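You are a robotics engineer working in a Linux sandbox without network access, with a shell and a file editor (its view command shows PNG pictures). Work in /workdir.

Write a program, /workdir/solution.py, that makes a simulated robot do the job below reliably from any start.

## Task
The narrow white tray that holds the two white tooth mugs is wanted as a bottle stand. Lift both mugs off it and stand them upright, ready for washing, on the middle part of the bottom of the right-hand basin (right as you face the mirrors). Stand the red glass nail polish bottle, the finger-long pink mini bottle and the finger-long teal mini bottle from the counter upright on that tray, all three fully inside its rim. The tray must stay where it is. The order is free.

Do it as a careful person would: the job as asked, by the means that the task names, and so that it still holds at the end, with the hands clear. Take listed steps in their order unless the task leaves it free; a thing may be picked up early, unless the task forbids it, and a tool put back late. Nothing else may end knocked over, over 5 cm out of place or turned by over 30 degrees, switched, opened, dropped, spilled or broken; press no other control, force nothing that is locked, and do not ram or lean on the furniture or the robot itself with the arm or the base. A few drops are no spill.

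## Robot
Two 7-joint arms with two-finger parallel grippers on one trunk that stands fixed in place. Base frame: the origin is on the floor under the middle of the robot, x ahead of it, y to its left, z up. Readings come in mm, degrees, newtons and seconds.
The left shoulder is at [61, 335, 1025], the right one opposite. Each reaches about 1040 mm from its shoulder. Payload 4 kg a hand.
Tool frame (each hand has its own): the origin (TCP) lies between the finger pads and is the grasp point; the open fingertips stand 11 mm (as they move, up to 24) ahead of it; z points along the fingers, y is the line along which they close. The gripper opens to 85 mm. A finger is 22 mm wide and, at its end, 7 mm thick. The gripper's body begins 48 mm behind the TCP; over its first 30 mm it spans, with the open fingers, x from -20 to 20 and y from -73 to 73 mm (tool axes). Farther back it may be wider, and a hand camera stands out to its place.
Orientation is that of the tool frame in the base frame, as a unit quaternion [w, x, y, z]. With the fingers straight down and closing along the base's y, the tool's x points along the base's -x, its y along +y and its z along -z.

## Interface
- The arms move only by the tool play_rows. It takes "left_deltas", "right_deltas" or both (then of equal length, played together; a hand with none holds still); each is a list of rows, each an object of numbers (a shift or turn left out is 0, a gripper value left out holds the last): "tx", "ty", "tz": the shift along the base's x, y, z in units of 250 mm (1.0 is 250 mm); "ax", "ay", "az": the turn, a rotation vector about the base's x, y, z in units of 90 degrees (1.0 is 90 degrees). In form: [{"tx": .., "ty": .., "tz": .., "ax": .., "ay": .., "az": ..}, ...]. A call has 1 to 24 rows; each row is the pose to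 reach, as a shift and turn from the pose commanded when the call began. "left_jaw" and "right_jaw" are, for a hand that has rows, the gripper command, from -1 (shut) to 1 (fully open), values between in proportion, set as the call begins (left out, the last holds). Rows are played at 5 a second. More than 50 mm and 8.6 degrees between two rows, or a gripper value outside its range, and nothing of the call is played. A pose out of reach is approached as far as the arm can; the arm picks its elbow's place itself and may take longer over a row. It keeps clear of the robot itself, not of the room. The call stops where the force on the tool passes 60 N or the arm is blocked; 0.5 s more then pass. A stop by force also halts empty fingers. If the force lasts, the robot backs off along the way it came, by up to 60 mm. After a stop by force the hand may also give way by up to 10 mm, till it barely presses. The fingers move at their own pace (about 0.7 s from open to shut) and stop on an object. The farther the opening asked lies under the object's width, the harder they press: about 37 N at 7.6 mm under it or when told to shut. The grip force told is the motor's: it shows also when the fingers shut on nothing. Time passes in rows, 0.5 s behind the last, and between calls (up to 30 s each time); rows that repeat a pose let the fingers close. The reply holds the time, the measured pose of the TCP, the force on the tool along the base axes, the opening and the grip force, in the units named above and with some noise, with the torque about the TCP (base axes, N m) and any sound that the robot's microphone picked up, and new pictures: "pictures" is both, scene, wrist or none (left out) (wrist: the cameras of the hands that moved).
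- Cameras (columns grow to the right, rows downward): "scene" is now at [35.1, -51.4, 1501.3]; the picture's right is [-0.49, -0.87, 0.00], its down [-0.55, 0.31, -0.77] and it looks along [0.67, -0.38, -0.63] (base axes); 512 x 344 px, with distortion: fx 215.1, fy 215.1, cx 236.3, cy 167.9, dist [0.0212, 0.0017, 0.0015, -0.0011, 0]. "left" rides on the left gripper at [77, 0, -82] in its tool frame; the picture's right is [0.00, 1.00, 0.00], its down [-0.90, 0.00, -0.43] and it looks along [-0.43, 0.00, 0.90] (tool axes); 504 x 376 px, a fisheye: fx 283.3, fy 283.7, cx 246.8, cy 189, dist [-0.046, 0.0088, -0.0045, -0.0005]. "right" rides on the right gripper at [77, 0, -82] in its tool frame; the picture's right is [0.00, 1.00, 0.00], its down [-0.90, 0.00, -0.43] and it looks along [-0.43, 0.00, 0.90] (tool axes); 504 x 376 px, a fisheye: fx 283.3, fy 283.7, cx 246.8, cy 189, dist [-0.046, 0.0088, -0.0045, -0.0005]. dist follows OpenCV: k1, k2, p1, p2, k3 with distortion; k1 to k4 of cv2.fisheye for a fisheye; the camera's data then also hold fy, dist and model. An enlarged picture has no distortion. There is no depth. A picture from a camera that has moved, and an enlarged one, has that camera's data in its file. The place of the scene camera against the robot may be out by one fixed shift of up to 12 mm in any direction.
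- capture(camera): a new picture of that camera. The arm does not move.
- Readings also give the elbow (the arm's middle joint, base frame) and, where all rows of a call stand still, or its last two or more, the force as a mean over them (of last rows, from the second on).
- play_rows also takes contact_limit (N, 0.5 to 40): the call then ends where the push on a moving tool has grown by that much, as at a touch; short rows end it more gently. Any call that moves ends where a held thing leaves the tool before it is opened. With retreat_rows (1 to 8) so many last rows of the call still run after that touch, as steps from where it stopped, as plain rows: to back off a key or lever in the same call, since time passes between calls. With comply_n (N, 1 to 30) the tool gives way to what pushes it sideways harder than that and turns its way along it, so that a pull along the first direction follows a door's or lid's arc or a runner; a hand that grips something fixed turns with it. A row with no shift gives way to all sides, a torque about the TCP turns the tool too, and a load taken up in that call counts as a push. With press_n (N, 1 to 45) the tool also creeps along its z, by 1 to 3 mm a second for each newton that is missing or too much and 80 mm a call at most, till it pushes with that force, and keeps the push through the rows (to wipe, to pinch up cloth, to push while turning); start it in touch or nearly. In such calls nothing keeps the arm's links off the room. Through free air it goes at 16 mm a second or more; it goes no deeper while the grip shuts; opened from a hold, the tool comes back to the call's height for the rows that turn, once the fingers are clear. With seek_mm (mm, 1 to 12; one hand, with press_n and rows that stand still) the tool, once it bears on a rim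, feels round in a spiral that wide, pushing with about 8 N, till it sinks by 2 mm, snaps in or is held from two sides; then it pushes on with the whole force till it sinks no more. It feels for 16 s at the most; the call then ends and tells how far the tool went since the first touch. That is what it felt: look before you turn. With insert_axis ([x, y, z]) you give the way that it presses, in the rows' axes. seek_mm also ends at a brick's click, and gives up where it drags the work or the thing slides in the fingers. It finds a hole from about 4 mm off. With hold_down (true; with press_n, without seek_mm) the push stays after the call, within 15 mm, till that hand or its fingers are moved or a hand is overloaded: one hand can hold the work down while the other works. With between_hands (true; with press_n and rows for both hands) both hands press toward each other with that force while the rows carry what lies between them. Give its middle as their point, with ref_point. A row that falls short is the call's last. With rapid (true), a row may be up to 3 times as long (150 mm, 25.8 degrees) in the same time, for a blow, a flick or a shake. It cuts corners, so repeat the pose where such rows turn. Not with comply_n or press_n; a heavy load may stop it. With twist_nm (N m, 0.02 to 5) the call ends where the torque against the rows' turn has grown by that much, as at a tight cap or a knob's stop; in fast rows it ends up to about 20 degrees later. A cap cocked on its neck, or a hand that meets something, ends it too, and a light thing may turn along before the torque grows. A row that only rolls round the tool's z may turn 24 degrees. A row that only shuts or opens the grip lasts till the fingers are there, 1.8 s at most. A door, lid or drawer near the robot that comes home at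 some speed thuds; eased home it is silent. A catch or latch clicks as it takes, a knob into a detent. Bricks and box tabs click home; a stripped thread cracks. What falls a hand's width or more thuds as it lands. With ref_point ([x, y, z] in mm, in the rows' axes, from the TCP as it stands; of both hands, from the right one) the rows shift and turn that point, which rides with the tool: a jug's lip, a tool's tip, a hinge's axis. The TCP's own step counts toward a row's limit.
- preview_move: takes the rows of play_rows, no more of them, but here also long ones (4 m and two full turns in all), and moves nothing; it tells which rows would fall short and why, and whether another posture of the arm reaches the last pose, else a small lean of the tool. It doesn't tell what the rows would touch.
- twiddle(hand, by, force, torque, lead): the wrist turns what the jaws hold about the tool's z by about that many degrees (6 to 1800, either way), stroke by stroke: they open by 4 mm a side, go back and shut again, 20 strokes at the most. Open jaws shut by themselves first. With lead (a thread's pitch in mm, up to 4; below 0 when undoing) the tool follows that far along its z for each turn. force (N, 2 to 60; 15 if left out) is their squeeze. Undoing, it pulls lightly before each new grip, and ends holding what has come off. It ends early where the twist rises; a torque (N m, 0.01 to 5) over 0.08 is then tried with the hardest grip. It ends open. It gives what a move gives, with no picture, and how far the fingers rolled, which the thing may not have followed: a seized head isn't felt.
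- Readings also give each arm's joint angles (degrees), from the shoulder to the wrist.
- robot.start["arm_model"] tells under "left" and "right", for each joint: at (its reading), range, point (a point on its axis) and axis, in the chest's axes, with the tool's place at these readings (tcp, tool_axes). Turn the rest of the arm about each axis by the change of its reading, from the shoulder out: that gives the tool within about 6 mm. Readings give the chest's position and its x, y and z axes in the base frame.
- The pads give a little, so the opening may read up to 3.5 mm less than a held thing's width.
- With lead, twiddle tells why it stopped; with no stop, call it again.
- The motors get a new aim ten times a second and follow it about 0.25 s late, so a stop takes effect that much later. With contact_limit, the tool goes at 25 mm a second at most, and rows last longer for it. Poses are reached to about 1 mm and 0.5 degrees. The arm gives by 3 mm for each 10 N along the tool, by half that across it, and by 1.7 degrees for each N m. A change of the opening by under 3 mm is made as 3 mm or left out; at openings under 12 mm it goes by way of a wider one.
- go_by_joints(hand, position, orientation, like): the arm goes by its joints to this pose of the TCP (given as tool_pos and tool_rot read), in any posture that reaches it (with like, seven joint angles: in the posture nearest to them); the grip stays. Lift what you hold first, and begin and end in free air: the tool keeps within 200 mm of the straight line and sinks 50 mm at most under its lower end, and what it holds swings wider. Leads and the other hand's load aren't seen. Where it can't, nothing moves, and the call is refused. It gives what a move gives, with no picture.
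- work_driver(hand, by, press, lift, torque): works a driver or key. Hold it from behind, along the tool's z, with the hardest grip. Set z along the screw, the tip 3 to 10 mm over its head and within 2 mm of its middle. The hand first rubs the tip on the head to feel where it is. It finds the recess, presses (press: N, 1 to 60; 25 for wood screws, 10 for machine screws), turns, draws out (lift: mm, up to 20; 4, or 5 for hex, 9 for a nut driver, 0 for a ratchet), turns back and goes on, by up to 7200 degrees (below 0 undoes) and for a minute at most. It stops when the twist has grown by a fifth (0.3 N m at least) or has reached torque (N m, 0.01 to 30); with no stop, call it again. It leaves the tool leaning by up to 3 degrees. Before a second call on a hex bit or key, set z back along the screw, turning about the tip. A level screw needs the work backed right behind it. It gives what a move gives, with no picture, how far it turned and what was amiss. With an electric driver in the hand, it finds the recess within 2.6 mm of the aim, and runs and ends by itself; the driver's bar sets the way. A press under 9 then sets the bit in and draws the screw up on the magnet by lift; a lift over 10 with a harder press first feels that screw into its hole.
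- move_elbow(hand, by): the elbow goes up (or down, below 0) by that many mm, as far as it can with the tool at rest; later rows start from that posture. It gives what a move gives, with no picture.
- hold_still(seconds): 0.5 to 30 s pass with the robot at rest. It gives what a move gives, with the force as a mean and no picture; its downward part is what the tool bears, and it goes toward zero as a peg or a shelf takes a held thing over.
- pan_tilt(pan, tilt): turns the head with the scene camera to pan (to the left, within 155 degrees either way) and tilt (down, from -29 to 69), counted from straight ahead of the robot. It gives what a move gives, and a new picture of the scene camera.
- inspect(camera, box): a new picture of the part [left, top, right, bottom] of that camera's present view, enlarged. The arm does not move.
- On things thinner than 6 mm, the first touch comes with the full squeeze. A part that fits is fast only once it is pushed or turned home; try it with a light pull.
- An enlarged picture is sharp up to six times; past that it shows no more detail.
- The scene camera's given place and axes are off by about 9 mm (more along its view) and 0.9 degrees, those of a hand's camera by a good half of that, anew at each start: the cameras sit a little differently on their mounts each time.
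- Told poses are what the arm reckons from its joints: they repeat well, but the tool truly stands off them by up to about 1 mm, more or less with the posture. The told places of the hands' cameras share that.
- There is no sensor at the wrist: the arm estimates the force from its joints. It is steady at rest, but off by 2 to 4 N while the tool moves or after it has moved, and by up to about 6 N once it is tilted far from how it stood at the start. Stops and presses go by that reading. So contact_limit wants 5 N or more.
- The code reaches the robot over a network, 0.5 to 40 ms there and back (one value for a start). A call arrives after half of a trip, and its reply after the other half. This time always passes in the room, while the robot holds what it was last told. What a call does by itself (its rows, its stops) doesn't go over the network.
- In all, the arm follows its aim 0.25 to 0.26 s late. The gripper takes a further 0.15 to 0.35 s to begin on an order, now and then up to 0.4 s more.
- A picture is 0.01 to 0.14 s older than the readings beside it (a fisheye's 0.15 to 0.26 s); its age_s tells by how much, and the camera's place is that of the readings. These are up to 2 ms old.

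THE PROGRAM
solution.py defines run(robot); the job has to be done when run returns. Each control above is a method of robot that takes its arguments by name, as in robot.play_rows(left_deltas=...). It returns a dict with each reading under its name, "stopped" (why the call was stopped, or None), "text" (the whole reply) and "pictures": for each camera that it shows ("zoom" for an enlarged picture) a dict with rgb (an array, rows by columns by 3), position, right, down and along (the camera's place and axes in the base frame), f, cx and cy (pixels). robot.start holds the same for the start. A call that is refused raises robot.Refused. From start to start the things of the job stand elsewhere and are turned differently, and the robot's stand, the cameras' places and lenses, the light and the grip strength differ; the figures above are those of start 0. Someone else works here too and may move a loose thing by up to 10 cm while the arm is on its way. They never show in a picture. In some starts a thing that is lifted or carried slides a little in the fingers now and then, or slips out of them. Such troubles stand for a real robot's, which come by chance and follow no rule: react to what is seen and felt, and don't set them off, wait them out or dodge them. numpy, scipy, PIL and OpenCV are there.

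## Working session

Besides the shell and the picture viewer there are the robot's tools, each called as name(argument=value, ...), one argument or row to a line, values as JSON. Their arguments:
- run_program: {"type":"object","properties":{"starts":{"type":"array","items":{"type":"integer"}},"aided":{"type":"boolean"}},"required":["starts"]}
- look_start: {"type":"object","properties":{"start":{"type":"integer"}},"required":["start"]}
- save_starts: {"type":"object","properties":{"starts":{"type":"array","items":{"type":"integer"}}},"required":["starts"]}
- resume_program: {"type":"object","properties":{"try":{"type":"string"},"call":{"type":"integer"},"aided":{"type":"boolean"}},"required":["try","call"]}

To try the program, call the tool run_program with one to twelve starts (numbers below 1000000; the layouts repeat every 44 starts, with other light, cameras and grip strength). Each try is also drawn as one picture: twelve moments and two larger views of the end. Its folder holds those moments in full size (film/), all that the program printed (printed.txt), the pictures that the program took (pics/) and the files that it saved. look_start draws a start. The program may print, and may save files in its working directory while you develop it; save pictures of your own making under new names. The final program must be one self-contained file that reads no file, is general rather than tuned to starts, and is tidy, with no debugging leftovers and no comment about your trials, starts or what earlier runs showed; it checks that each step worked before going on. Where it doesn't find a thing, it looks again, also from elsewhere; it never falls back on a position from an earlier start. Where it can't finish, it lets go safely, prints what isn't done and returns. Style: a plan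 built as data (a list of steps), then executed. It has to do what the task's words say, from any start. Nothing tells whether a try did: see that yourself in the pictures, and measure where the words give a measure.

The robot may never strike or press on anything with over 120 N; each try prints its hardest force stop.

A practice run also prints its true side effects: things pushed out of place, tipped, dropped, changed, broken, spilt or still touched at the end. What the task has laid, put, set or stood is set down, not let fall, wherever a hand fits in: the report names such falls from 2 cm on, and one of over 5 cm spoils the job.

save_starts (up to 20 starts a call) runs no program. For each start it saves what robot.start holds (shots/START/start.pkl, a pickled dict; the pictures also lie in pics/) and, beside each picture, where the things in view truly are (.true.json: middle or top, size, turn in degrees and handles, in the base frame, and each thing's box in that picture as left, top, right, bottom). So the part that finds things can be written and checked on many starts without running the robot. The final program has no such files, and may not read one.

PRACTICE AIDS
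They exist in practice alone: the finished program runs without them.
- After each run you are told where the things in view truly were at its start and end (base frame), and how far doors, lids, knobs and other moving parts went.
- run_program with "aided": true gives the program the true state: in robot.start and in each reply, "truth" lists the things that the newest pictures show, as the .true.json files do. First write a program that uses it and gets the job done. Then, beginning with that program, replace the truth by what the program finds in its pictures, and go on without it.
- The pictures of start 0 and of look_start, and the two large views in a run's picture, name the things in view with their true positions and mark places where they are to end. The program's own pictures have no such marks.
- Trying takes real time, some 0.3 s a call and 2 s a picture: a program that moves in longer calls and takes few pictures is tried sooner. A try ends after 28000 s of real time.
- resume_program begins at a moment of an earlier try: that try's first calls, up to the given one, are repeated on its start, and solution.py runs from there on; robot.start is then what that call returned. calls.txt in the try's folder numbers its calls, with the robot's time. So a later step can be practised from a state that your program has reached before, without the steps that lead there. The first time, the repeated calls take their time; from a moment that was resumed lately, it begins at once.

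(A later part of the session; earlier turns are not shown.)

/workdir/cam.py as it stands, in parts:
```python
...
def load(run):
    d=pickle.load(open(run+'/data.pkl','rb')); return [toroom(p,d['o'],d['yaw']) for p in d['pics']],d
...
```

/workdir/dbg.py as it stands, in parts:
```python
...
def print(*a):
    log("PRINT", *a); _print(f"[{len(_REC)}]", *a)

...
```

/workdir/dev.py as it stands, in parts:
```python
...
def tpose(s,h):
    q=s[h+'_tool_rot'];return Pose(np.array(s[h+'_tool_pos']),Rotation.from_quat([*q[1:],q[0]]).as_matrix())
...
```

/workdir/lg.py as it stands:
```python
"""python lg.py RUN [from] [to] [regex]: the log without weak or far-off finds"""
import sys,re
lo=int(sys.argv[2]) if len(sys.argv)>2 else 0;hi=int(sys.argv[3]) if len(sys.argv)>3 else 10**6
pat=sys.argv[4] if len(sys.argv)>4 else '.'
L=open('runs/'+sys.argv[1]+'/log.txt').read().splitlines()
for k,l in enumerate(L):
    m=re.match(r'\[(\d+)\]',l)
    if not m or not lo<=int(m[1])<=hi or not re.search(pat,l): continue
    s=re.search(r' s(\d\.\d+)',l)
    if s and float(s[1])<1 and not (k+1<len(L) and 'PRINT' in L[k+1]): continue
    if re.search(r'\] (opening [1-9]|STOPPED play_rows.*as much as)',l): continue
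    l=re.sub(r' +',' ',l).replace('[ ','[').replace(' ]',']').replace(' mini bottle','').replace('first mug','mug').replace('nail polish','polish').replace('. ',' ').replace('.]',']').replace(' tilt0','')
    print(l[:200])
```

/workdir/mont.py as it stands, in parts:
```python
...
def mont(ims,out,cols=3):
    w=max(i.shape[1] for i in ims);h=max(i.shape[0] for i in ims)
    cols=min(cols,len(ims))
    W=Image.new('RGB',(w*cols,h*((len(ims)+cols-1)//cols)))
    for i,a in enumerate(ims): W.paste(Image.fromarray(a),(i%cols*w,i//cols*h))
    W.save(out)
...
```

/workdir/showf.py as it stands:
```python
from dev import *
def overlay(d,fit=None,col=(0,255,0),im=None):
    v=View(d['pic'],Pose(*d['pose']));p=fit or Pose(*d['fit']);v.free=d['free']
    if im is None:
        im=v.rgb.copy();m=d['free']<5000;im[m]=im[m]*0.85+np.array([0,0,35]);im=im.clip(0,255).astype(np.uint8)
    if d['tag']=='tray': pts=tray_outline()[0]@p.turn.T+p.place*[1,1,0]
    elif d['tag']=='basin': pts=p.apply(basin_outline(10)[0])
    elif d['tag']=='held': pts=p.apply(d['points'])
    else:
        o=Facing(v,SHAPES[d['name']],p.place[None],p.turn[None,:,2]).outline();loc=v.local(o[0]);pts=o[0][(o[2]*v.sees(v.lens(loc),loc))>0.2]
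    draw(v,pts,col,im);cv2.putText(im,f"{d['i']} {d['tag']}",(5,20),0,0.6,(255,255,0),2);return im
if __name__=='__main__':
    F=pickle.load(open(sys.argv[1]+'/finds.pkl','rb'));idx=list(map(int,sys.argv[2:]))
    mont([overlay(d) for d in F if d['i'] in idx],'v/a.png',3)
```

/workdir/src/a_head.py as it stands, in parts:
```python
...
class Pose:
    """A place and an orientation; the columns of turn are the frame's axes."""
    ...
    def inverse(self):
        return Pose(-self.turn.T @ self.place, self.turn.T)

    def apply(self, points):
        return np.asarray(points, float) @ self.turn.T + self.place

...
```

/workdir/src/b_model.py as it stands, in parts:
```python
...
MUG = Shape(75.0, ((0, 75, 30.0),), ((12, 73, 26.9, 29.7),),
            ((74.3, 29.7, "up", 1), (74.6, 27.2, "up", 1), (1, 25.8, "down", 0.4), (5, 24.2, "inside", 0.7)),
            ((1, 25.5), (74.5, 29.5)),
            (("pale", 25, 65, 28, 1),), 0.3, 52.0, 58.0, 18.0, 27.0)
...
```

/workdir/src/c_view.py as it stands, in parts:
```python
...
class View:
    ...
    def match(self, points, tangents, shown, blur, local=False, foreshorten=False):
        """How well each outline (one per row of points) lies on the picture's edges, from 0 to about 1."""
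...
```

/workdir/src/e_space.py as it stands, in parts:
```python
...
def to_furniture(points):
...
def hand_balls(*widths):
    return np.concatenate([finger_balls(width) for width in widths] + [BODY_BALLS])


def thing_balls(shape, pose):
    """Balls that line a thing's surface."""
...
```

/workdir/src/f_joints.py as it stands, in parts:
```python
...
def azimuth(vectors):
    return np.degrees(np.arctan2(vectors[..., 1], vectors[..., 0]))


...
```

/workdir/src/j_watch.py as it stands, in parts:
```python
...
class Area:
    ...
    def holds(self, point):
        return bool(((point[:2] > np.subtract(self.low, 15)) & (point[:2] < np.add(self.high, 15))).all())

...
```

```bash
cd /workdir && export OMP_NUM_THREADS=1 OPENBLAS_NUM_THREADS=1 && (python holds.py runs/017_start{9,10,11,7} & python holds.py runs/017_start{13,14,8,12}; wait); python summ.py 017; g(){ grep -E "^\[($2)\]" runs/017_start$1/log.txt | sed 's/  */ /g' | cut -c1-190; echo; }; g 10 '1[7-9]|2.|3.|4[0-5]' | head -40;  sed -n 24,33p runs/017_start10/calls.txt; python - <<'E'
import pickle
s,rec=pickle.load(open('runs/017_start10/rec.pkl','rb'))
for n,k,r in rec[24:32]: print(n, str(k)[:100], '|', r['stopped'], r['left_gripper_width'], r['left_gripper_force'], r['left_tool_pos'], [l for l in r['text'].splitlines() if 'ound' in l or 'hear' in l])
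E
python lg.py 017_start10 45 200 'SURVEY|PLAN|lie'; grep -h "polish" runs/017_start9/log.txt | sed 's/  */ /g' | cut -c1-120 | head
```

```text
017_start7 margins [7, 10, 4] mugs [[21, -115], [-35, -51]] [] slides [('113', '-4.7 -0.1  1.1'), ('117', '-7.6  0.   3.9'), ('153', '-4.1  0.4 -0.4')]
017_start8 margins [5, 12, 11] mugs [[35, -105], [-22, -45]] [] slides []
017_start9 margins [-643, 18, 11] mugs [[29, -107], [-27, -44]] [] slides []
017_start10 margins [-535, -661, -473] mugs [[-16, 56], [27, -106]] [] slides []
017_start11 margins [1, 9, 11] mugs [[28, -109], [-30, -46]] [] slides []
017_start12 margins [3, 21, 10] mugs [[20, -106], [-34, -46]] [] slides []
017_start13 margins [4, 11, 14] mugs [[-6, 59], [40, -114]] [] slides []
017_start14 margins [9, 8, 9] mugs [[-22, -45], [34, -107]] [] slides []
[18] TAKE first mug left sur4 t27o h-15 c4.5 at[ 169.5 132.4 1006.8] empty[-29, 8, 58, -119, 8, 78] loaded[0, 0, 22, -122, -26, 72]
[19] opening 25.19 -> 25.60 F [-0.8 1.2 0.1] [ 51.2 140.1 1084.9]
[21] stand first mug [188.7 152.6 929. ] e0.71 c0.93 s1.96 ERR [-1. -1.2 -0.5] tilt0
[24] stand first mug [188. 152.4 929. ] e0.62 c0.60 s1.73 ERR [-1.7 -1.4 -0.5] tilt0
[26] opening 0.00 -> 7.90 F [-2.1 0.6 1.4] [ 174.7 129.9 1006.8]
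[28] imprint 390 TRUE shift [ 0.8 0.6 -0.2] tilt 1
[30] STOPPED play_rows stopped in row 6 (left hand): the held thing left the tool; the commanded pose is now the measured one
[31] PRINT the first mug has slipped out of the fingers
[38] stand first mug [211. 216.2 929. ] e0.59 c0.93 s1.65 ERR [-5.9 1.5 -0.5] tilt0
[38] stand first mug [195.2 43.4 925. ] e0.22 c0.83 s0.62 ERR [ -21.7 -171.3 -4.5] tilt0
[45] stand nail polish [ 63.9 -387. 813. ] e0.64 c0.73 s1.61 ERR [-0.3 -0.1 0. ] tilt0
[45] stand pink mini bottle [ 150.2 -531.1 813. ] e0.73 c0.97 s1.96 ERR [-0.6 0.1 0. ] tilt0
[45] stand teal mini bottle [ 29.9 -315.4 813. ] e0.70 c0.95 s1.89 ERR [0.5 0.4 0. ] tilt0

24 54.7 s inspect
25 58.8 s play_rows
26 60.5 s play_rows
27 61.5 s hold_still
28 61.5 s inspect
29 62.6 s play_rows
30 64.3 s play_rows
31 65.8 s hold_still
32 66.5 s play_rows
33 74.0 s go_by_joints
play_rows {'left_deltas': [{'tx': 0.03810831452811135, 'ty': -0.010415271002948088, 'tz': -0.07720855719743941 | None 25.6 0.0 [832.0, 116.8, 1006.5] []
play_rows {'left_deltas': [{'tx': 0.0, 'ty': 0.0, 'tz': 0.0, 'ax': 0.0, 'ay': 0.0, 'az': 0.0}, {'tx': 0.0, 'ty | None 7.9 27.5 [832.1, 117.1, 1006.8] []
hold_still {'seconds': 0.5} | None 7.9 27.7 [832.0, 117.0, 1006.8] []
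[50] lie mug [146.8 -97.5 953.3] e0.65 c0.83 s1.80 ERR [162.8 -114.6 100.3] tilt88
[50] lie mug [146.1 124.4 957.3] e0.48 c0.55 s1.33 ERR [-55.3 -56.1 -9.7]
[50] SURVEY 28s {'second': [211.0, 216.0, 929.0, 0], 'nail p': [64.0, -387.0, 813.0, 0], 'pink m': [150.0, -531.0, 813.0, 0], 'teal m': [30.0, -315.0, 813.0, 0], 'first ': [147.0, -97.0, 953.0, 90]}
[50] PLAN 2s [('second', 30.0, -108.0)]
[99] lie mug [153.9 -101.7 953.3] e0.62 c0.93 s1.71 ERR [127.1 43.4 89.3]
[109] SURVEY 22s {'first ': [154.0, -102.0, 953.0, 90], 'second': [33.0, -112.0, 827.0, 0], 'nail p': [64.0, -387.0, 813.0, 0], 'pink m': [150.0, -531.0, 813.0, 0], 'teal m': [30.0, -316.0, 813.0, 0]}
[109] PLAN 1s []
[15] stand nail polish [ 15. -482.7 813. ] e0.16 c0.90 s0.99 ERR [12.5 1.7 0. ] tilt0
[20] lie nail polish [ 178.6 -169.7 939. ] e0.36 c0.23 s0.77 ERR [185.3 281. 91. ] tilt0
[20] lie nail polish [277.2 -22.7 939. ] e0.46 c0.00 s0.00 ERR [273.3 496.7 91. ] tilt0
[28] stand nail polish [ 14.8 -483. 813. ] e0.16 c0.90 s0.98 ERR [12.3 1.5 0. ] tilt0
[28] lie nail polish [ -29.8 -487.3 827. ] e0.52 c0.58 s1.30 ERR [ 2.5 0.8 -21. ] tilt0
[179] lie nail polish [ -30.3 -489.9 827. ] e0.49 c0.61 s1.27 ERR [ 1.7 -0.3 -21. ] tilt0
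[185] PRINT Not in place: nail polishTraceback (most recent call last):
  File "<stdin>", line 3, in <module>
KeyError: 'left_gripper_width'
```

```bash
cd /workdir && export OMP_NUM_THREADS=1 OPENBLAS_NUM_THREADS=1 && python - <<'E'
import pickle
s,rec=pickle.load(open('runs/017_start10/rec.pkl','rb'))
for n,k,r in rec[28:31]: print(n, r['stopped'], r['left_gripper_width'], r['left_gripper_force'], r['left_tool_pos'],r['left_ft_force'], [l for l in r['text'].splitlines() if 'ound' in l or 'hear' in l])
from showf import *
F=pickle.load(open('runs/017_start10/finds.pkl','rb'));G=pickle.load(open('runs/017_start9/finds.pkl','rb'))
mont([overlay(d) for d in F if d['i'] in (24,28)]+[overlay(d) for d in F if d['i']==50][:1]+[overlay(d) for d in G if d['i'] in (15,28) and d['name']=='nail polish'],'v/a.png',3)
E
ls runs/017_start10/pics | sed -n 8,24p | tr '\n' ' '
```

```text
play_rows None 7.9 27.7 [832.3, 116.9, 1029.3] [-0.7, 0.1, -0.2] []
play_rows stopped in row 6 (left hand): the held thing left the tool; the commanded pose is now the measured one 0.0 22.4 [709.9, 91.0, 1076.8] [-1.0, 0.1, 1.2] []
hold_still None 0.0 22.6 [710.2, 90.9, 1076.8] [-1.4, 0.2, 1.5] []
005_left.png 009_zoom.json 009_zoom.png 010_zoom.json 010_zoom.png 011_zoom.json 011_zoom.png 016_zoom.json 016_zoom.png 017_zoom.json 017_zoom.png 018_zoom.json 018_zoom.png 019_zoom.json 019_zoom.png 026_zoom.json 026_zoom.png 
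```

View /workdir/v/a.png

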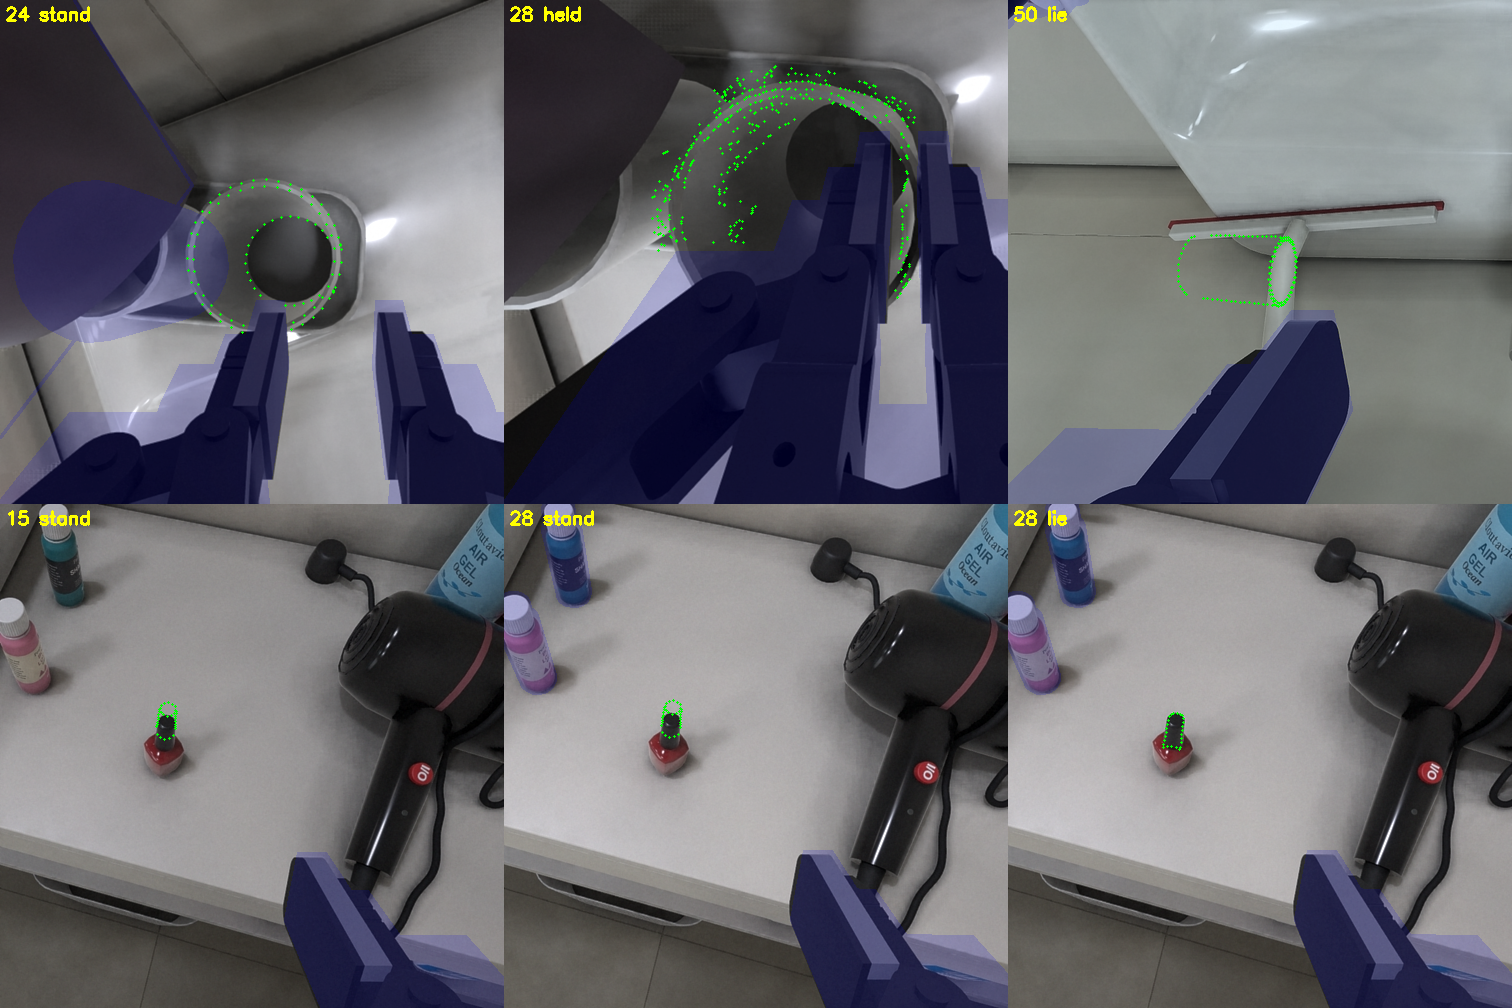

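```bash
cd /workdir && export OMP_NUM_THREADS=1 OPENBLAS_NUM_THREADS=1 && g(){ grep -E "^\[($2)\]" runs/017_start$1/log.txt | sed 's/  */ /g; s/ mini bottle//; s/ tilt0//' | grep -v "opening [1-9]\|as much as" | cut -c1-170; echo; }; g 13 '1[5-9]|2.|3[0-6]|6.|7[01]|8[3-9]|90' ; python lg.py 017_start13 262 310 'pink|SURVEY'; g 11 '16[6-9]|17[0-6]'; g 14 '14[5-9]|15.|16.|17.|18[01]'
```

```text
[16] stand nail polish [ 132.3 -373.9 813. ] e0.67 c0.68 s1.63 ERR [-1.3 0.4 0. ]
[16] stand pink [ 35.8 -408.3 813. ] e0.58 c0.72 s1.52 ERR [-0.2 1.4 0. ]
[16] stand pink [ 73.6 -389. 813. ] e0.22 c0.60 s0.84 ERR [37.6 20.7 0. ]
[16] stand teal [ 21. -465.8 813. ] e0.61 c0.72 s1.57 ERR [-0.2 1.2 0. ]
[16] stand teal [ 20.9 -465.9 813. ] e0.63 c0.75 s1.62 ERR [-0.3 1.1 0. ]
[16] SURVEY 23s {'first ': [232.0, 269.0, 929.0, 0], 'second': [231.0, 202.0, 929.0, 0], 'nail p': [132.0, -374.0, 813.0, 0], 'pink m': [36.0, -408.0, 813.0, 0], 'teal m'
[16] PLAN 22s [('second', 30.0, -108.0), ('first ', -26.0, -45.0), ('pink m', -47.0, 9.0), ('teal m', 0.0, -9.0), ('nail p', 47.0, 9.0)]
[18] TAKE second mug right sur4 t36u h3 c9.8 at[ 225.9 176.5 1004.8] empty[-38, -2, 53, -128, -2, 73] loaded[0, 0, 22, -122, -26, 72]
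[21] stand first mug [227.8 203.8 929. ] e0.57 c0.93 s1.57 ERR [ 0.8 0.3 -0.5]
[24] stand first mug [227.4 203.7 929. ] e0.57 c0.93 s1.59 ERR [ 0.4 0.2 -0.5]
[26] opening 0.00 -> 11.20 F [-0.5 -0.4 3.3] [ 222. 178.9 1005.3]
[28] imprint 325 TRUE shift [-2.9 -1.3 1.4] tilt 1
[32] held second mug n325 shift [0.3 0. 0.4] swivel -0.4 q0.31 q0 0.27 w11.2 TRUE shift [-2.6 -1.1 1.6] tilt 1 (est 0.5)
[34] STOPPED go_by_joints stopped (right hand): the force on the tool passed its limit at 60 N (the readings are from after the stop); t
[35] PRINT the right arm was stopped on its way: stopped (right hand): the force on the tool passed its limit at 60 N (the readings are from after the stop); the commande
[60] stand first mug [-13.7 60.1 827. ] e0.76 c0.93 s2.12 ERR [0.3 0.3 0.5]
[66] stand nail polish [ 131.7 -374.2 813. ] e0.69 c0.71 s1.69 ERR [-1.8 0. 0. ]
[66] stand pink [ 35.5 -408.7 813. ] e0.60 c0.74 s1.56 ERR [-0.5 1. 0. ]
[66] stand teal [ 20.5 -466. 813. ] e0.64 c0.73 s1.62 ERR [-0.7 1. 0. ]
[66] stand teal [ 20.5 -466.2 813. ] e0.65 c0.74 s1.64 ERR [-0.7 0.8 0. ]
[66] SURVEY 18s {'first ': [228.0, 272.0, 929.0, 0], 'second': [-14.0, 60.0, 827.0, 0], 'nail p': [132.0, -374.0, 813.0, 0], 'pink m': [36.0, -409.0, 813.0, 0], 'teal m':
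[66] PLAN 19s [('first ', 30.0, -108.0), ('pink m', -47.0, 9.0), ('teal m', 0.0, -9.0), ('nail p', 47.0, 9.0)]
[66] route right 3.0s None
[68] TAKE first mug right sur0 t46o h-10 c9.0 at[228.3 271.6 981. ] empty[-61, 11, 20, -151, 11, 40] loaded[0, 0, 22, -122, 26, 72]
[71] stand first mug [206. 266.4 929. ] e0.13 c0.79 s0.36 ERR [-20.3 -4.4 -0.5]
[71] PRINT the first mug isn't where it was expected
[85] stand nail polish [ 131.8 -374.3 813. ] e0.69 c0.72 s1.69 ERR [-1.7 -0. 0. ]
[85] stand pink [ 35.6 -408.9 813. ] e0.60 c0.68 s1.52 ERR [-0.4 0.8 0. ]
[85] stand teal [ 20.8 -466. 813. ] e0.63 c0.73 s1.60 ERR [-0.4 1. 0. ]
[85] stand teal [ 20.8 -466.2 813. ] e0.63 c0.75 s1.62 ERR [-0.4 0.8 0. ]
[85] SURVEY 23s {'first ': [229.0, 272.0, 929.0, 0], 'second': [-14.0, 60.0, 827.0, 0], 'nail p': [132.0, -374.0, 813.0, 0], 'pink m': [36.0, -409.0, 813.0, 0], 'teal m':
[85] PLAN 15s [('first ', 30.0, -108.0), ('pink m', -47.0, 9.0), ('teal m', 0.0, -9.0), ('nail p', 47.0, 9.0)]
[85] route right 2.9s None
[85] route right 2.8s None
[85] route right 2.6s [[-20.0, 0.0, 1050.0], [98.0, 320.0, 1016.0]]
[87] TAKE first mug right sur0 t54o h-50 c9.6 at[228.7 271.8 981. ] empty[-41, 48, 15, -131, 48, 35] loaded[0, 0, 22, -116, 47, 60]
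[90] stand first mug [224. 269.7 929. ] e0.20 c0.84 s0.55 ERR [-2.2 -1. -0.5]
[90] PRINT the first mug isn't where it was expected

[308] SURVEY 86s {'teal m': [221.0, 239.0, 929.0, 0], 'nail p': [238.0, 190.0, 929.0, 0], 'second': [-14.0, 60.0, 827.0, 0], 'first ': [32.0, -111.0, 827.0, 0]}
[310] PRINT Not in place: pink
[169] held pink n325 shift [-0.4 0. 0.5] swivel 0.2 q0.58 q0 0.56 w29.2 TRUE shift [-1.3 -0.4 -1.1] tilt 0 (est 0.1)
[173] held pink n325 shift [-1.8 0. 4. ] swivel 3.4 q0.43 q0 0.26 w29.2 TRUE shift [-0.9 0.4 -0.7] tilt 1 (est 3.8)
[175] glide it was held back by 9 mm [-16.3 1.8 4.9] F [0.1 1.5 0.8] [ 36. 71. -62. 13. 86. 68. -40.]
[175] PRINT the right hand fell short: it was held back by 9 mm

[146] held teal n380 shift [ -4.5 0. -16.3] swivel -21.3 q0.42 q0 0.20 w29.2 TRUE shift [-0.1 0.3 0.7] tilt 0 (est 21.2)
[149] held teal n380 shift [ -3.9 0. -12.8] swivel -17.5 q0.38 q0 0.17 w29.2 TRUE shift [0.7 0.5 0.8] tilt 21 (est 3.7)
[153] held teal n380 shift [ -3.4 0. -15.4] swivel -19.5 q0.32 q0 0.11 w29.2 TRUE shift [0.9 0.3 1.1] tilt 17 (est 1.9)
[153] LEAVE teal [219.2 78.3 929. ] right sur0 t67o h-30 c3.2 at[231.2 71.3 981.6] empty[-52, 30, 25, -104, 60, 50] loaded[0, 0, 60, -72, 42, 95]
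[156] glide stopped in row 8 (right h [-0.3 -0.1 17.4] F [-3. -2.2 4.2] [ 24. 65. -33. 48. 100. 74. -101.]
[156] PRINT the teal met something 10 mm above its place
[161] held teal n380 shift [ -4.1 0. -11.8] swivel -16.5 q0.38 q0 0.17 w29.2 TRUE shift [ 0.3 -0.1 0.3] tilt 21 (est 4.5)
[161] PRINT the teal can't be set down there as it is held
[163] held teal n380 shift [ -4.2 0. -11.8] swivel -16.6 q0.38 q0 0.18 w29.2 TRUE shift [ 0.2 -0.1 0.4] tilt 21 (est 4.4)
[164] REFUSED go_by_joints it found no way there; nothing moved
[169] held teal n380 shift [ -3. 0. -25.2] swivel -27.1 q0.28 q0 0.17 w29.2 TRUE shift [-0.4 0.4 0.7] tilt 16 (est 10.7)
[173] held teal n380 shift [ -1. 0. -30.6] swivel -31.6 q0.27 q0 0.13 w29.2 TRUE shift [-0.6 0.1 0.9] tilt 16 (est 15.0)
[173] LEAVE teal [ 15. 115. 827.] right sur0 t62o h90 c6.7 at[ 15. 125.1 880.2] empty[0, -31, 57, 0, -31, 137] loaded[0, 0, 60, 0, 0, 130]
[176] glide stopped in row 11 (right [ 0. -0.1 9.6] F [-2. -2.9 -1.8] [-28. 81. -74. 78. 14. 43. 80.]
[181] stand teal [ 15.5 104.7 827. ] e0.16 c0.64 s0.78 ERR [ 0.7 -5.1 32. ] tilt90
[181] PRINT the teal isn't where it was expected
```

```bash
cd /workdir && export OMP_NUM_THREADS=1 OPENBLAS_NUM_THREADS=1 && python - <<'E'
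import pickle,re
from showf import *
s,rec=pickle.load(open('runs/017_start13/rec.pkl','rb'))
F=pickle.load(open('runs/017_start13/finds.pkl','rb'));room=Pose(*F[5]['room'])
for n,k,r in rec[29:36]:
    if 'right_tool_pos' in r: print(n,room.inverse().apply(k['position']) if 'position' in k else '',np.round(k.get('like',[])),'->',room.inverse().apply(r['right_tool_pos']),np.round(r['right_joint angles']),r['right_ft_force'],r['clock'],'elbow',room.inverse().apply(r['right_elbow']),(r['stopped'] or '')[:20])
print(rec[33][2]['text'][:600])
ims=[overlay(d) for d in F if d['i'] in (71,90)]+[overlay(d) for d in F if d['tag']=='tray'][-1:]
G=pickle.load(open('runs/017_start14/finds.pkl','rb'))
mont(ims+[overlay(d) for d in G if d['tag']=='held' and d['i'] in (138,139,140,141,142,143,146)][:3],'v/a.png',3)
E
python lg.py 017_start13 30 40 'route|posture'
```

```text
play_rows  [] -> [  99.29  152.15 1077.8 ] [-66.  28. -87. 104.  66.  67.  94.] [0.1, -1.4, -1.1] 75.4 elbow [-165.86 -154.56 1398.  ] 
hold_still  [] -> [  99.93  152.37 1077.6 ] [-66.  28. -87. 104.  66.  67.  94.] [-0.1, -1.6, -1.0] 76.4 elbow [-164.58 -154.7  1398.  ] 
go_by_joints [ -20.    0. 1050.] [ -81.   21. -104.  119.   53.   88.   50.] -> [ -18.51    4.11 1055.2 ] [-77.  20. -98. 117.  55.  86.  51.] [8.0, -0.8, 11.0] 80.0 elbow [-230.9  -160.28 1421.  ] 
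go_by_joints [   4.38 -107.16 1033.43] [-78.  24. -79. 111.  52.  92.  39.] -> [  10.15  -85.66 1049.1 ] [-73.  23. -76. 109.  53.  91.  41.] [2.9, 0.0, 0.6] 81.9 elbow [-210.47 -156.8  1415.  ] stopped (right hand)
hold_still  [] -> [  10.36  -84.46 1049.4 ] [-73.  22. -76. 109.  53.  91.  40.] [2.1, 0.2, 0.5] 83.4 elbow [-211.11 -156.16 1416.1 ] 
hold_still  [] -> [  10.43  -84.39 1049.4 ] [-73.  22. -76. 109.  53.  91.  40.] [2.1, 0.2, 0.5] 84.4 elbow [-211.11 -156.16 1416.1 ] 
clock: 81.9
left_tool_pos: [438.7, 363.0, 1150.2]
left_tool_rot: [0.001, 0.737, -0.676, 0.001]
left_ft_force: [0.9, 0.6, 0.7]
left_torque: [-0.03, -0.05, -0.2]
left_gripper_width: 85.1
left_gripper_force: 0.1
left_joint angles: [38.2, 11.8, 56.4, 78.7, -10.0, 94.7, 101.9]
left_elbow: [136.9, 280.1, 1436.1]
right_tool_pos: [302.1, -587.8, 1049.1]
right_tool_rot: [0.188, 0.831, 0.458, -0.255]
right_ft_force: [2.9, 0.0, 0.6]
right_torque: [0.21, 0.25, -0.19]
right_gripper_width: 8.4
right_gripper_force: 22.4
right_joint angles: [-72.8, 22.7, -75.7, 108.7, 52.9, 91.2, 40.6]
right_elbow: [95.9, -48
```

View /workdir/v/a.png

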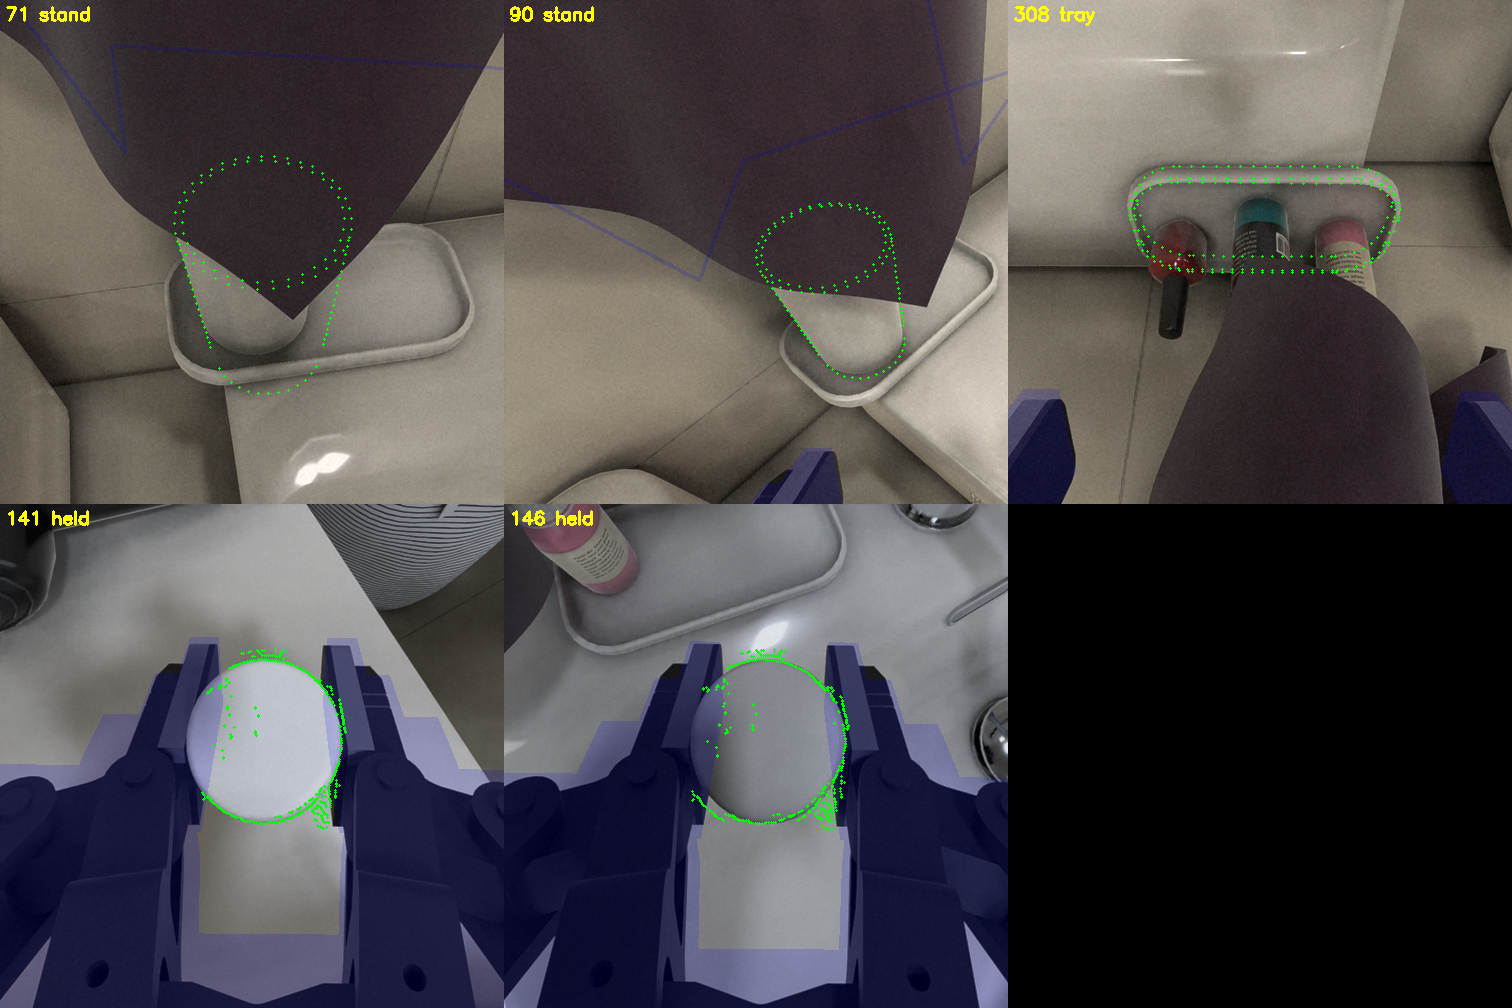

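```bash
cd /workdir && export OMP_NUM_THREADS=1 OPENBLAS_NUM_THREADS=1 && ls runs/017_start13/film; grep -E "^\[(3[6-9]|4.|5[0-2])\]" runs/017_start13/log.txt | sed 's/  */ /g' | cut -c1-170 | grep -v "as much"; python - <<'E'
import pickle,re,cv2
from showf import *
s,rec=pickle.load(open('runs/017_start13/rec.pkl','rb'))
for n,k,r in rec[32:35]: print([l for l in r['text'].splitlines() if not re.match(r'(left_|right_(joint|elbow|tool)|chest|head|clock)',l)])
F=pickle.load(open('runs/017_start13/finds.pkl','rb'))
ims=[overlay(d) for d in F if d['tag']=='held' and 28<=d['i']<=41][:4]
fs=sorted(glob.glob('runs/017_start13/film/*.png'));ims+=[cv2.resize(cv2.imread(f)[...,::-1],(504,504)) for f in fs[1:3]]
mont(ims,'v/a.png',3)
E
```

```text
00_0s.png
01_23s.png
02_72s.png
03_96s.png
04_114s.png
05_192s.png
06_247s.png
07_316s.png
08_380s.png
09_456s.png
10_565s.png
11_643s.png
[37] held second mug n325 shift [-0.2 0. -0.1] swivel -0.0 q0.09 q0 0.09 w8.4 TRUE shift [-2.3 0.6 2.6] tilt 7 (est 2.6)
[40] held second mug n325 shift [-0.1 0. -0.1] swivel 0.2 q0.10 q0 0.10 w8.4 TRUE shift [-2.9 0.4 2.6] tilt 6 (est 0.1)
[44] held second mug n325 shift [-2.1 0. 3.4] swivel -8.7 q0.11 q0 0.11 w8.4 TRUE shift [-2.8 0.7 3. ] tilt 5 (est 8.4)
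[44] LEAVE second mug [-10. 65. 827.] right sur4 t36u h-117 c3.2 at[-29.1 82.1 903.4] empty[8, 16, 62, -82, 16, 82] loaded[0, 0, 60, 0, 0, 130]
[47] glide stopped in row 11 (right [-0.2 0.3 8.8] F [ 1.5 -0.9 1.8] [-15. 40. -14. 89. 20. 87. 7.]
[48] opening 21.91 -> 21.70 F [ 1.1 -0.6 1.9] [-29.3 82.3 905.3]
[52] stand first mug [-13. 59.1 827. ] e0.60 c0.93 s1.67 ERR [ 0.9 -0.7 0.5] tilt0
['right_ft_force: [8.0, -0.8, 11.0]', 'right_torque: [0.26, -0.1, 0.31]', 'right_gripper_width: 11.2', 'right_gripper_force: 22.6']
['right_ft_force: [2.9, 0.0, 0.6]', 'right_torque: [0.21, 0.25, -0.19]', 'right_gripper_width: 8.4', 'right_gripper_force: 22.4', 'stops so far: 1, the hardest at 60 N', 'stopped (right hand): the force on the tool passed its limit at 60 N (the readings are from after the stop); the commanded pose is now the measured one']
['right_ft_force: [2.1, 0.2, 0.5]', 'right_mean force: [2.2, 0.24, 0.59]', 'right_torque: [0.14, 0.15, -0.12]', 'right_gripper_width: 8.4', 'right_gripper_force: 22.5', 'stops so far: 1, the hardest at 60 N']
```

View /workdir/v/a.png

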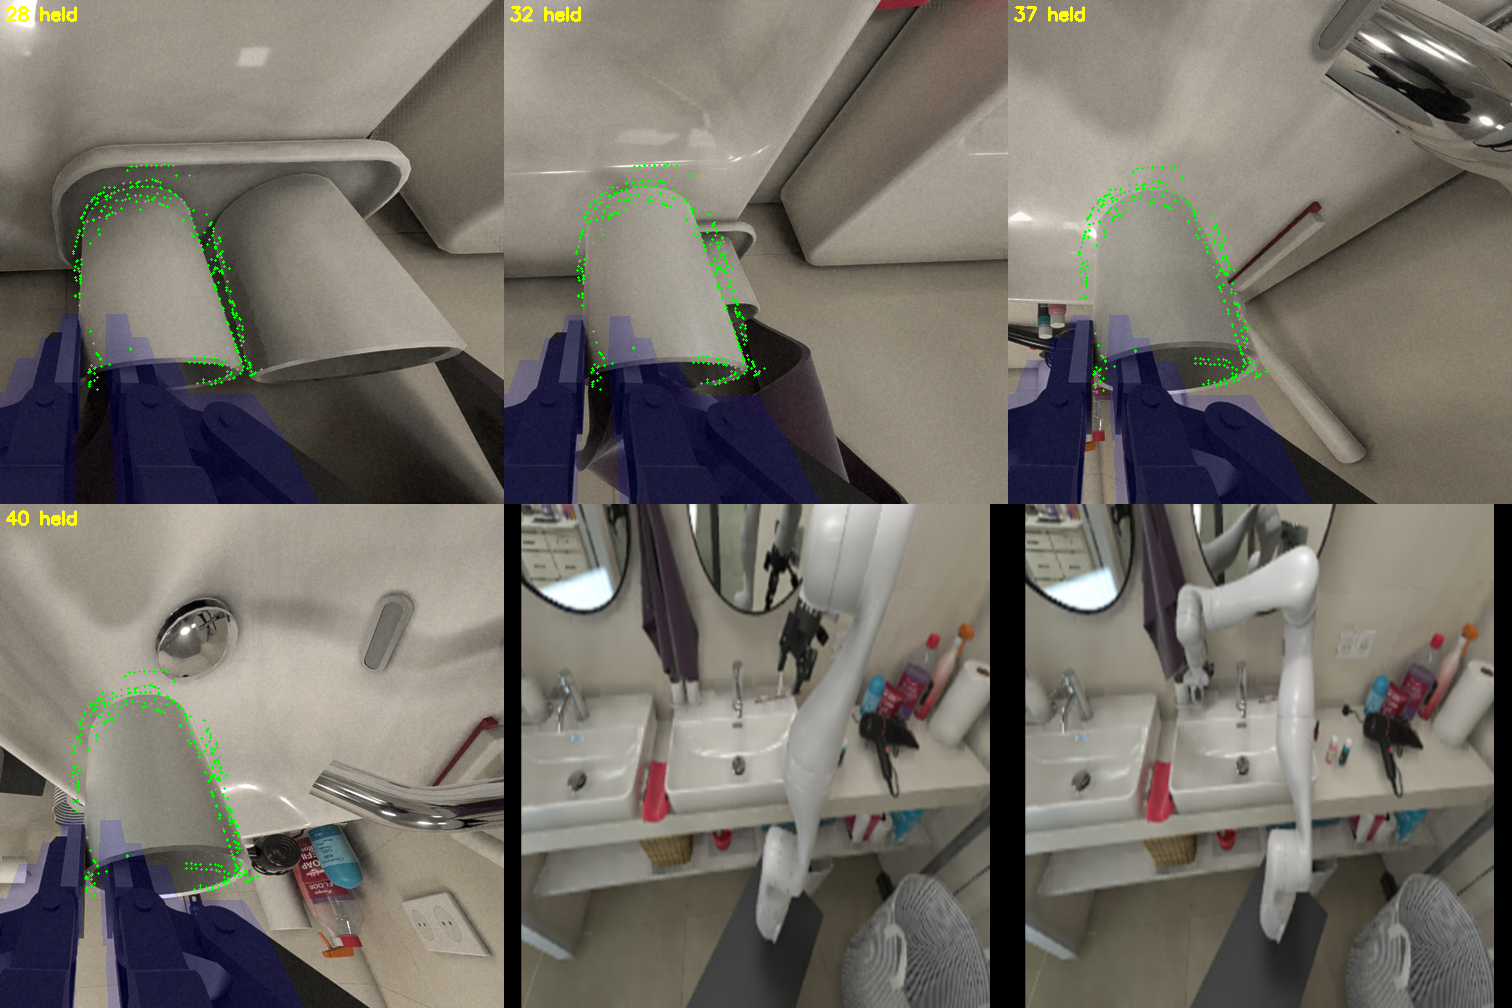

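```bash
cd /workdir && export OMP_NUM_THREADS=1 OPENBLAS_NUM_THREADS=1 && python - <<'E'
from showf import *
out=[]
for run in sorted(glob.glob('runs/01[67]_start*')):
    s,rec=pickle.load(open(run+'/rec.pkl','rb'));prev=s
    for i,(n,k,r) in enumerate(rec):
        if isinstance(r,str): continue
        if n=='go_by_joints':
            h=k['hand'];out.append((np.linalg.norm(r[h+'_ft_force']),np.linalg.norm(np.subtract(r[h+'_tool_pos'],k['position'])),np.abs(np.subtract(r[h+'_joint angles'],k['like'])).max(),r['clock']-prev['clock'],np.abs(np.subtract(r[h+'_joint angles'],prev[h+'_joint angles'])).max(),run[5:],i+1,np.round(r[h+'_joint angles']).tolist(),r[h+'_gripper_width']))
        if 'left_joint angles' in r: prev=r
a=np.array([o[:5] for o in out]);print(len(a),np.percentile(a,[50,90,99],axis=0))
for o in sorted(out)[-7:]: print(np.array(o[:5]),*o[5:])
s,rec=pickle.load(open('runs/017_start13/rec.pkl','rb'))
F=pickle.load(open('runs/017_start13/finds.pkl','rb'));room=Pose(*F[5]['room'])
H=pickle.load(open('runs/017_start13/holds.pkl','rb'))[0]
for i in (32,33):
    p=room.inverse()@tpose(rec[i][2],'right');print('tool',p.place,'z',p.turn[:,2],'cam',p.apply([77,0,-82]),'wrist',p.apply([0,0,-309]))
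    for nm,b in (('hand',hand_balls(10)),('mug',thing_balls(MUG,Pose(*H['held'])))):
        c=p.apply(b[:,:3]);g=to_furniture(np.float32(c))-b[:,3];print('  ',nm,g.min(),c[g.argmin()])
print(room.place,azimuth(room.turn[:,0]))
E
```

```text
522 [[  2.27   0.54   2.28   3.95  57.8 ]
 [  4.     0.87   5.14   9.9  128.34]
 [  6.04   1.3    8.2   17.65 230.59]]
[ 5.86  0.66  3.42  3.7  59.1 ] 017_start10 11 [2.0, 15.0, 60.0, 114.0, -69.0, 63.0, 108.0] 85.2
[ 6.09  0.7   1.59  3.1  30.9 ] 017_start9 114 [-30.0, 42.0, -45.0, 75.0, -19.0, 68.0, 90.0] 28.8
[ 6.17  0.6   1.05  3.9  41.4 ] 017_start7 55 [22.0, 30.0, -33.0, 73.0, -96.0, -31.0, -53.0] 22.4
[ 6.66  0.29  2.6   4.8  79.3 ] 017_start7 183 [38.0, 41.0, 29.0, 51.0, 158.0, -54.0, 5.0] 29.1
[  7.03   0.67   1.09   8.8  133.7 ] 017_start7 206 [49.0, 29.0, 40.0, 99.0, 100.0, -16.0, -111.0] 85.2
[13.62  6.8   6.37  3.6  42.5 ] 017_start13 33 [-77.0, 20.0, -98.0, 117.0, 55.0, 86.0, 51.0] 11.2
[14.63  4.46  7.41  4.4  62.6 ] 017_start13 127 [-68.0, 22.0, -88.0, 118.0, 56.0, 87.0, 50.0] 60.0
tool [ -18.51    4.11 1055.2 ] z [ 0.46 -0.38 -0.8 ] cam [ -98.32   80.85 1075.03] wrist [-160.43  122.7  1302.74]
   hand 85.65501 [   1.19   -2.3  1043.35]
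   mug 38.466057 [ 23.55   8.19 987.58]
tool [  10.15  -85.66 1049.1 ] z [ 0.21 -0.56 -0.8 ] cam [ -18.67   21.27 1068.79] wrist [ -54.31   88.43 1296.11]
   hand 91.06773 [  33.52  -59.24 1069.73]
   mug 48.44442 [ 45.26 -63.94 981.87]
[ 355.56 -520.1     0.  ] -45.05568557654625
```

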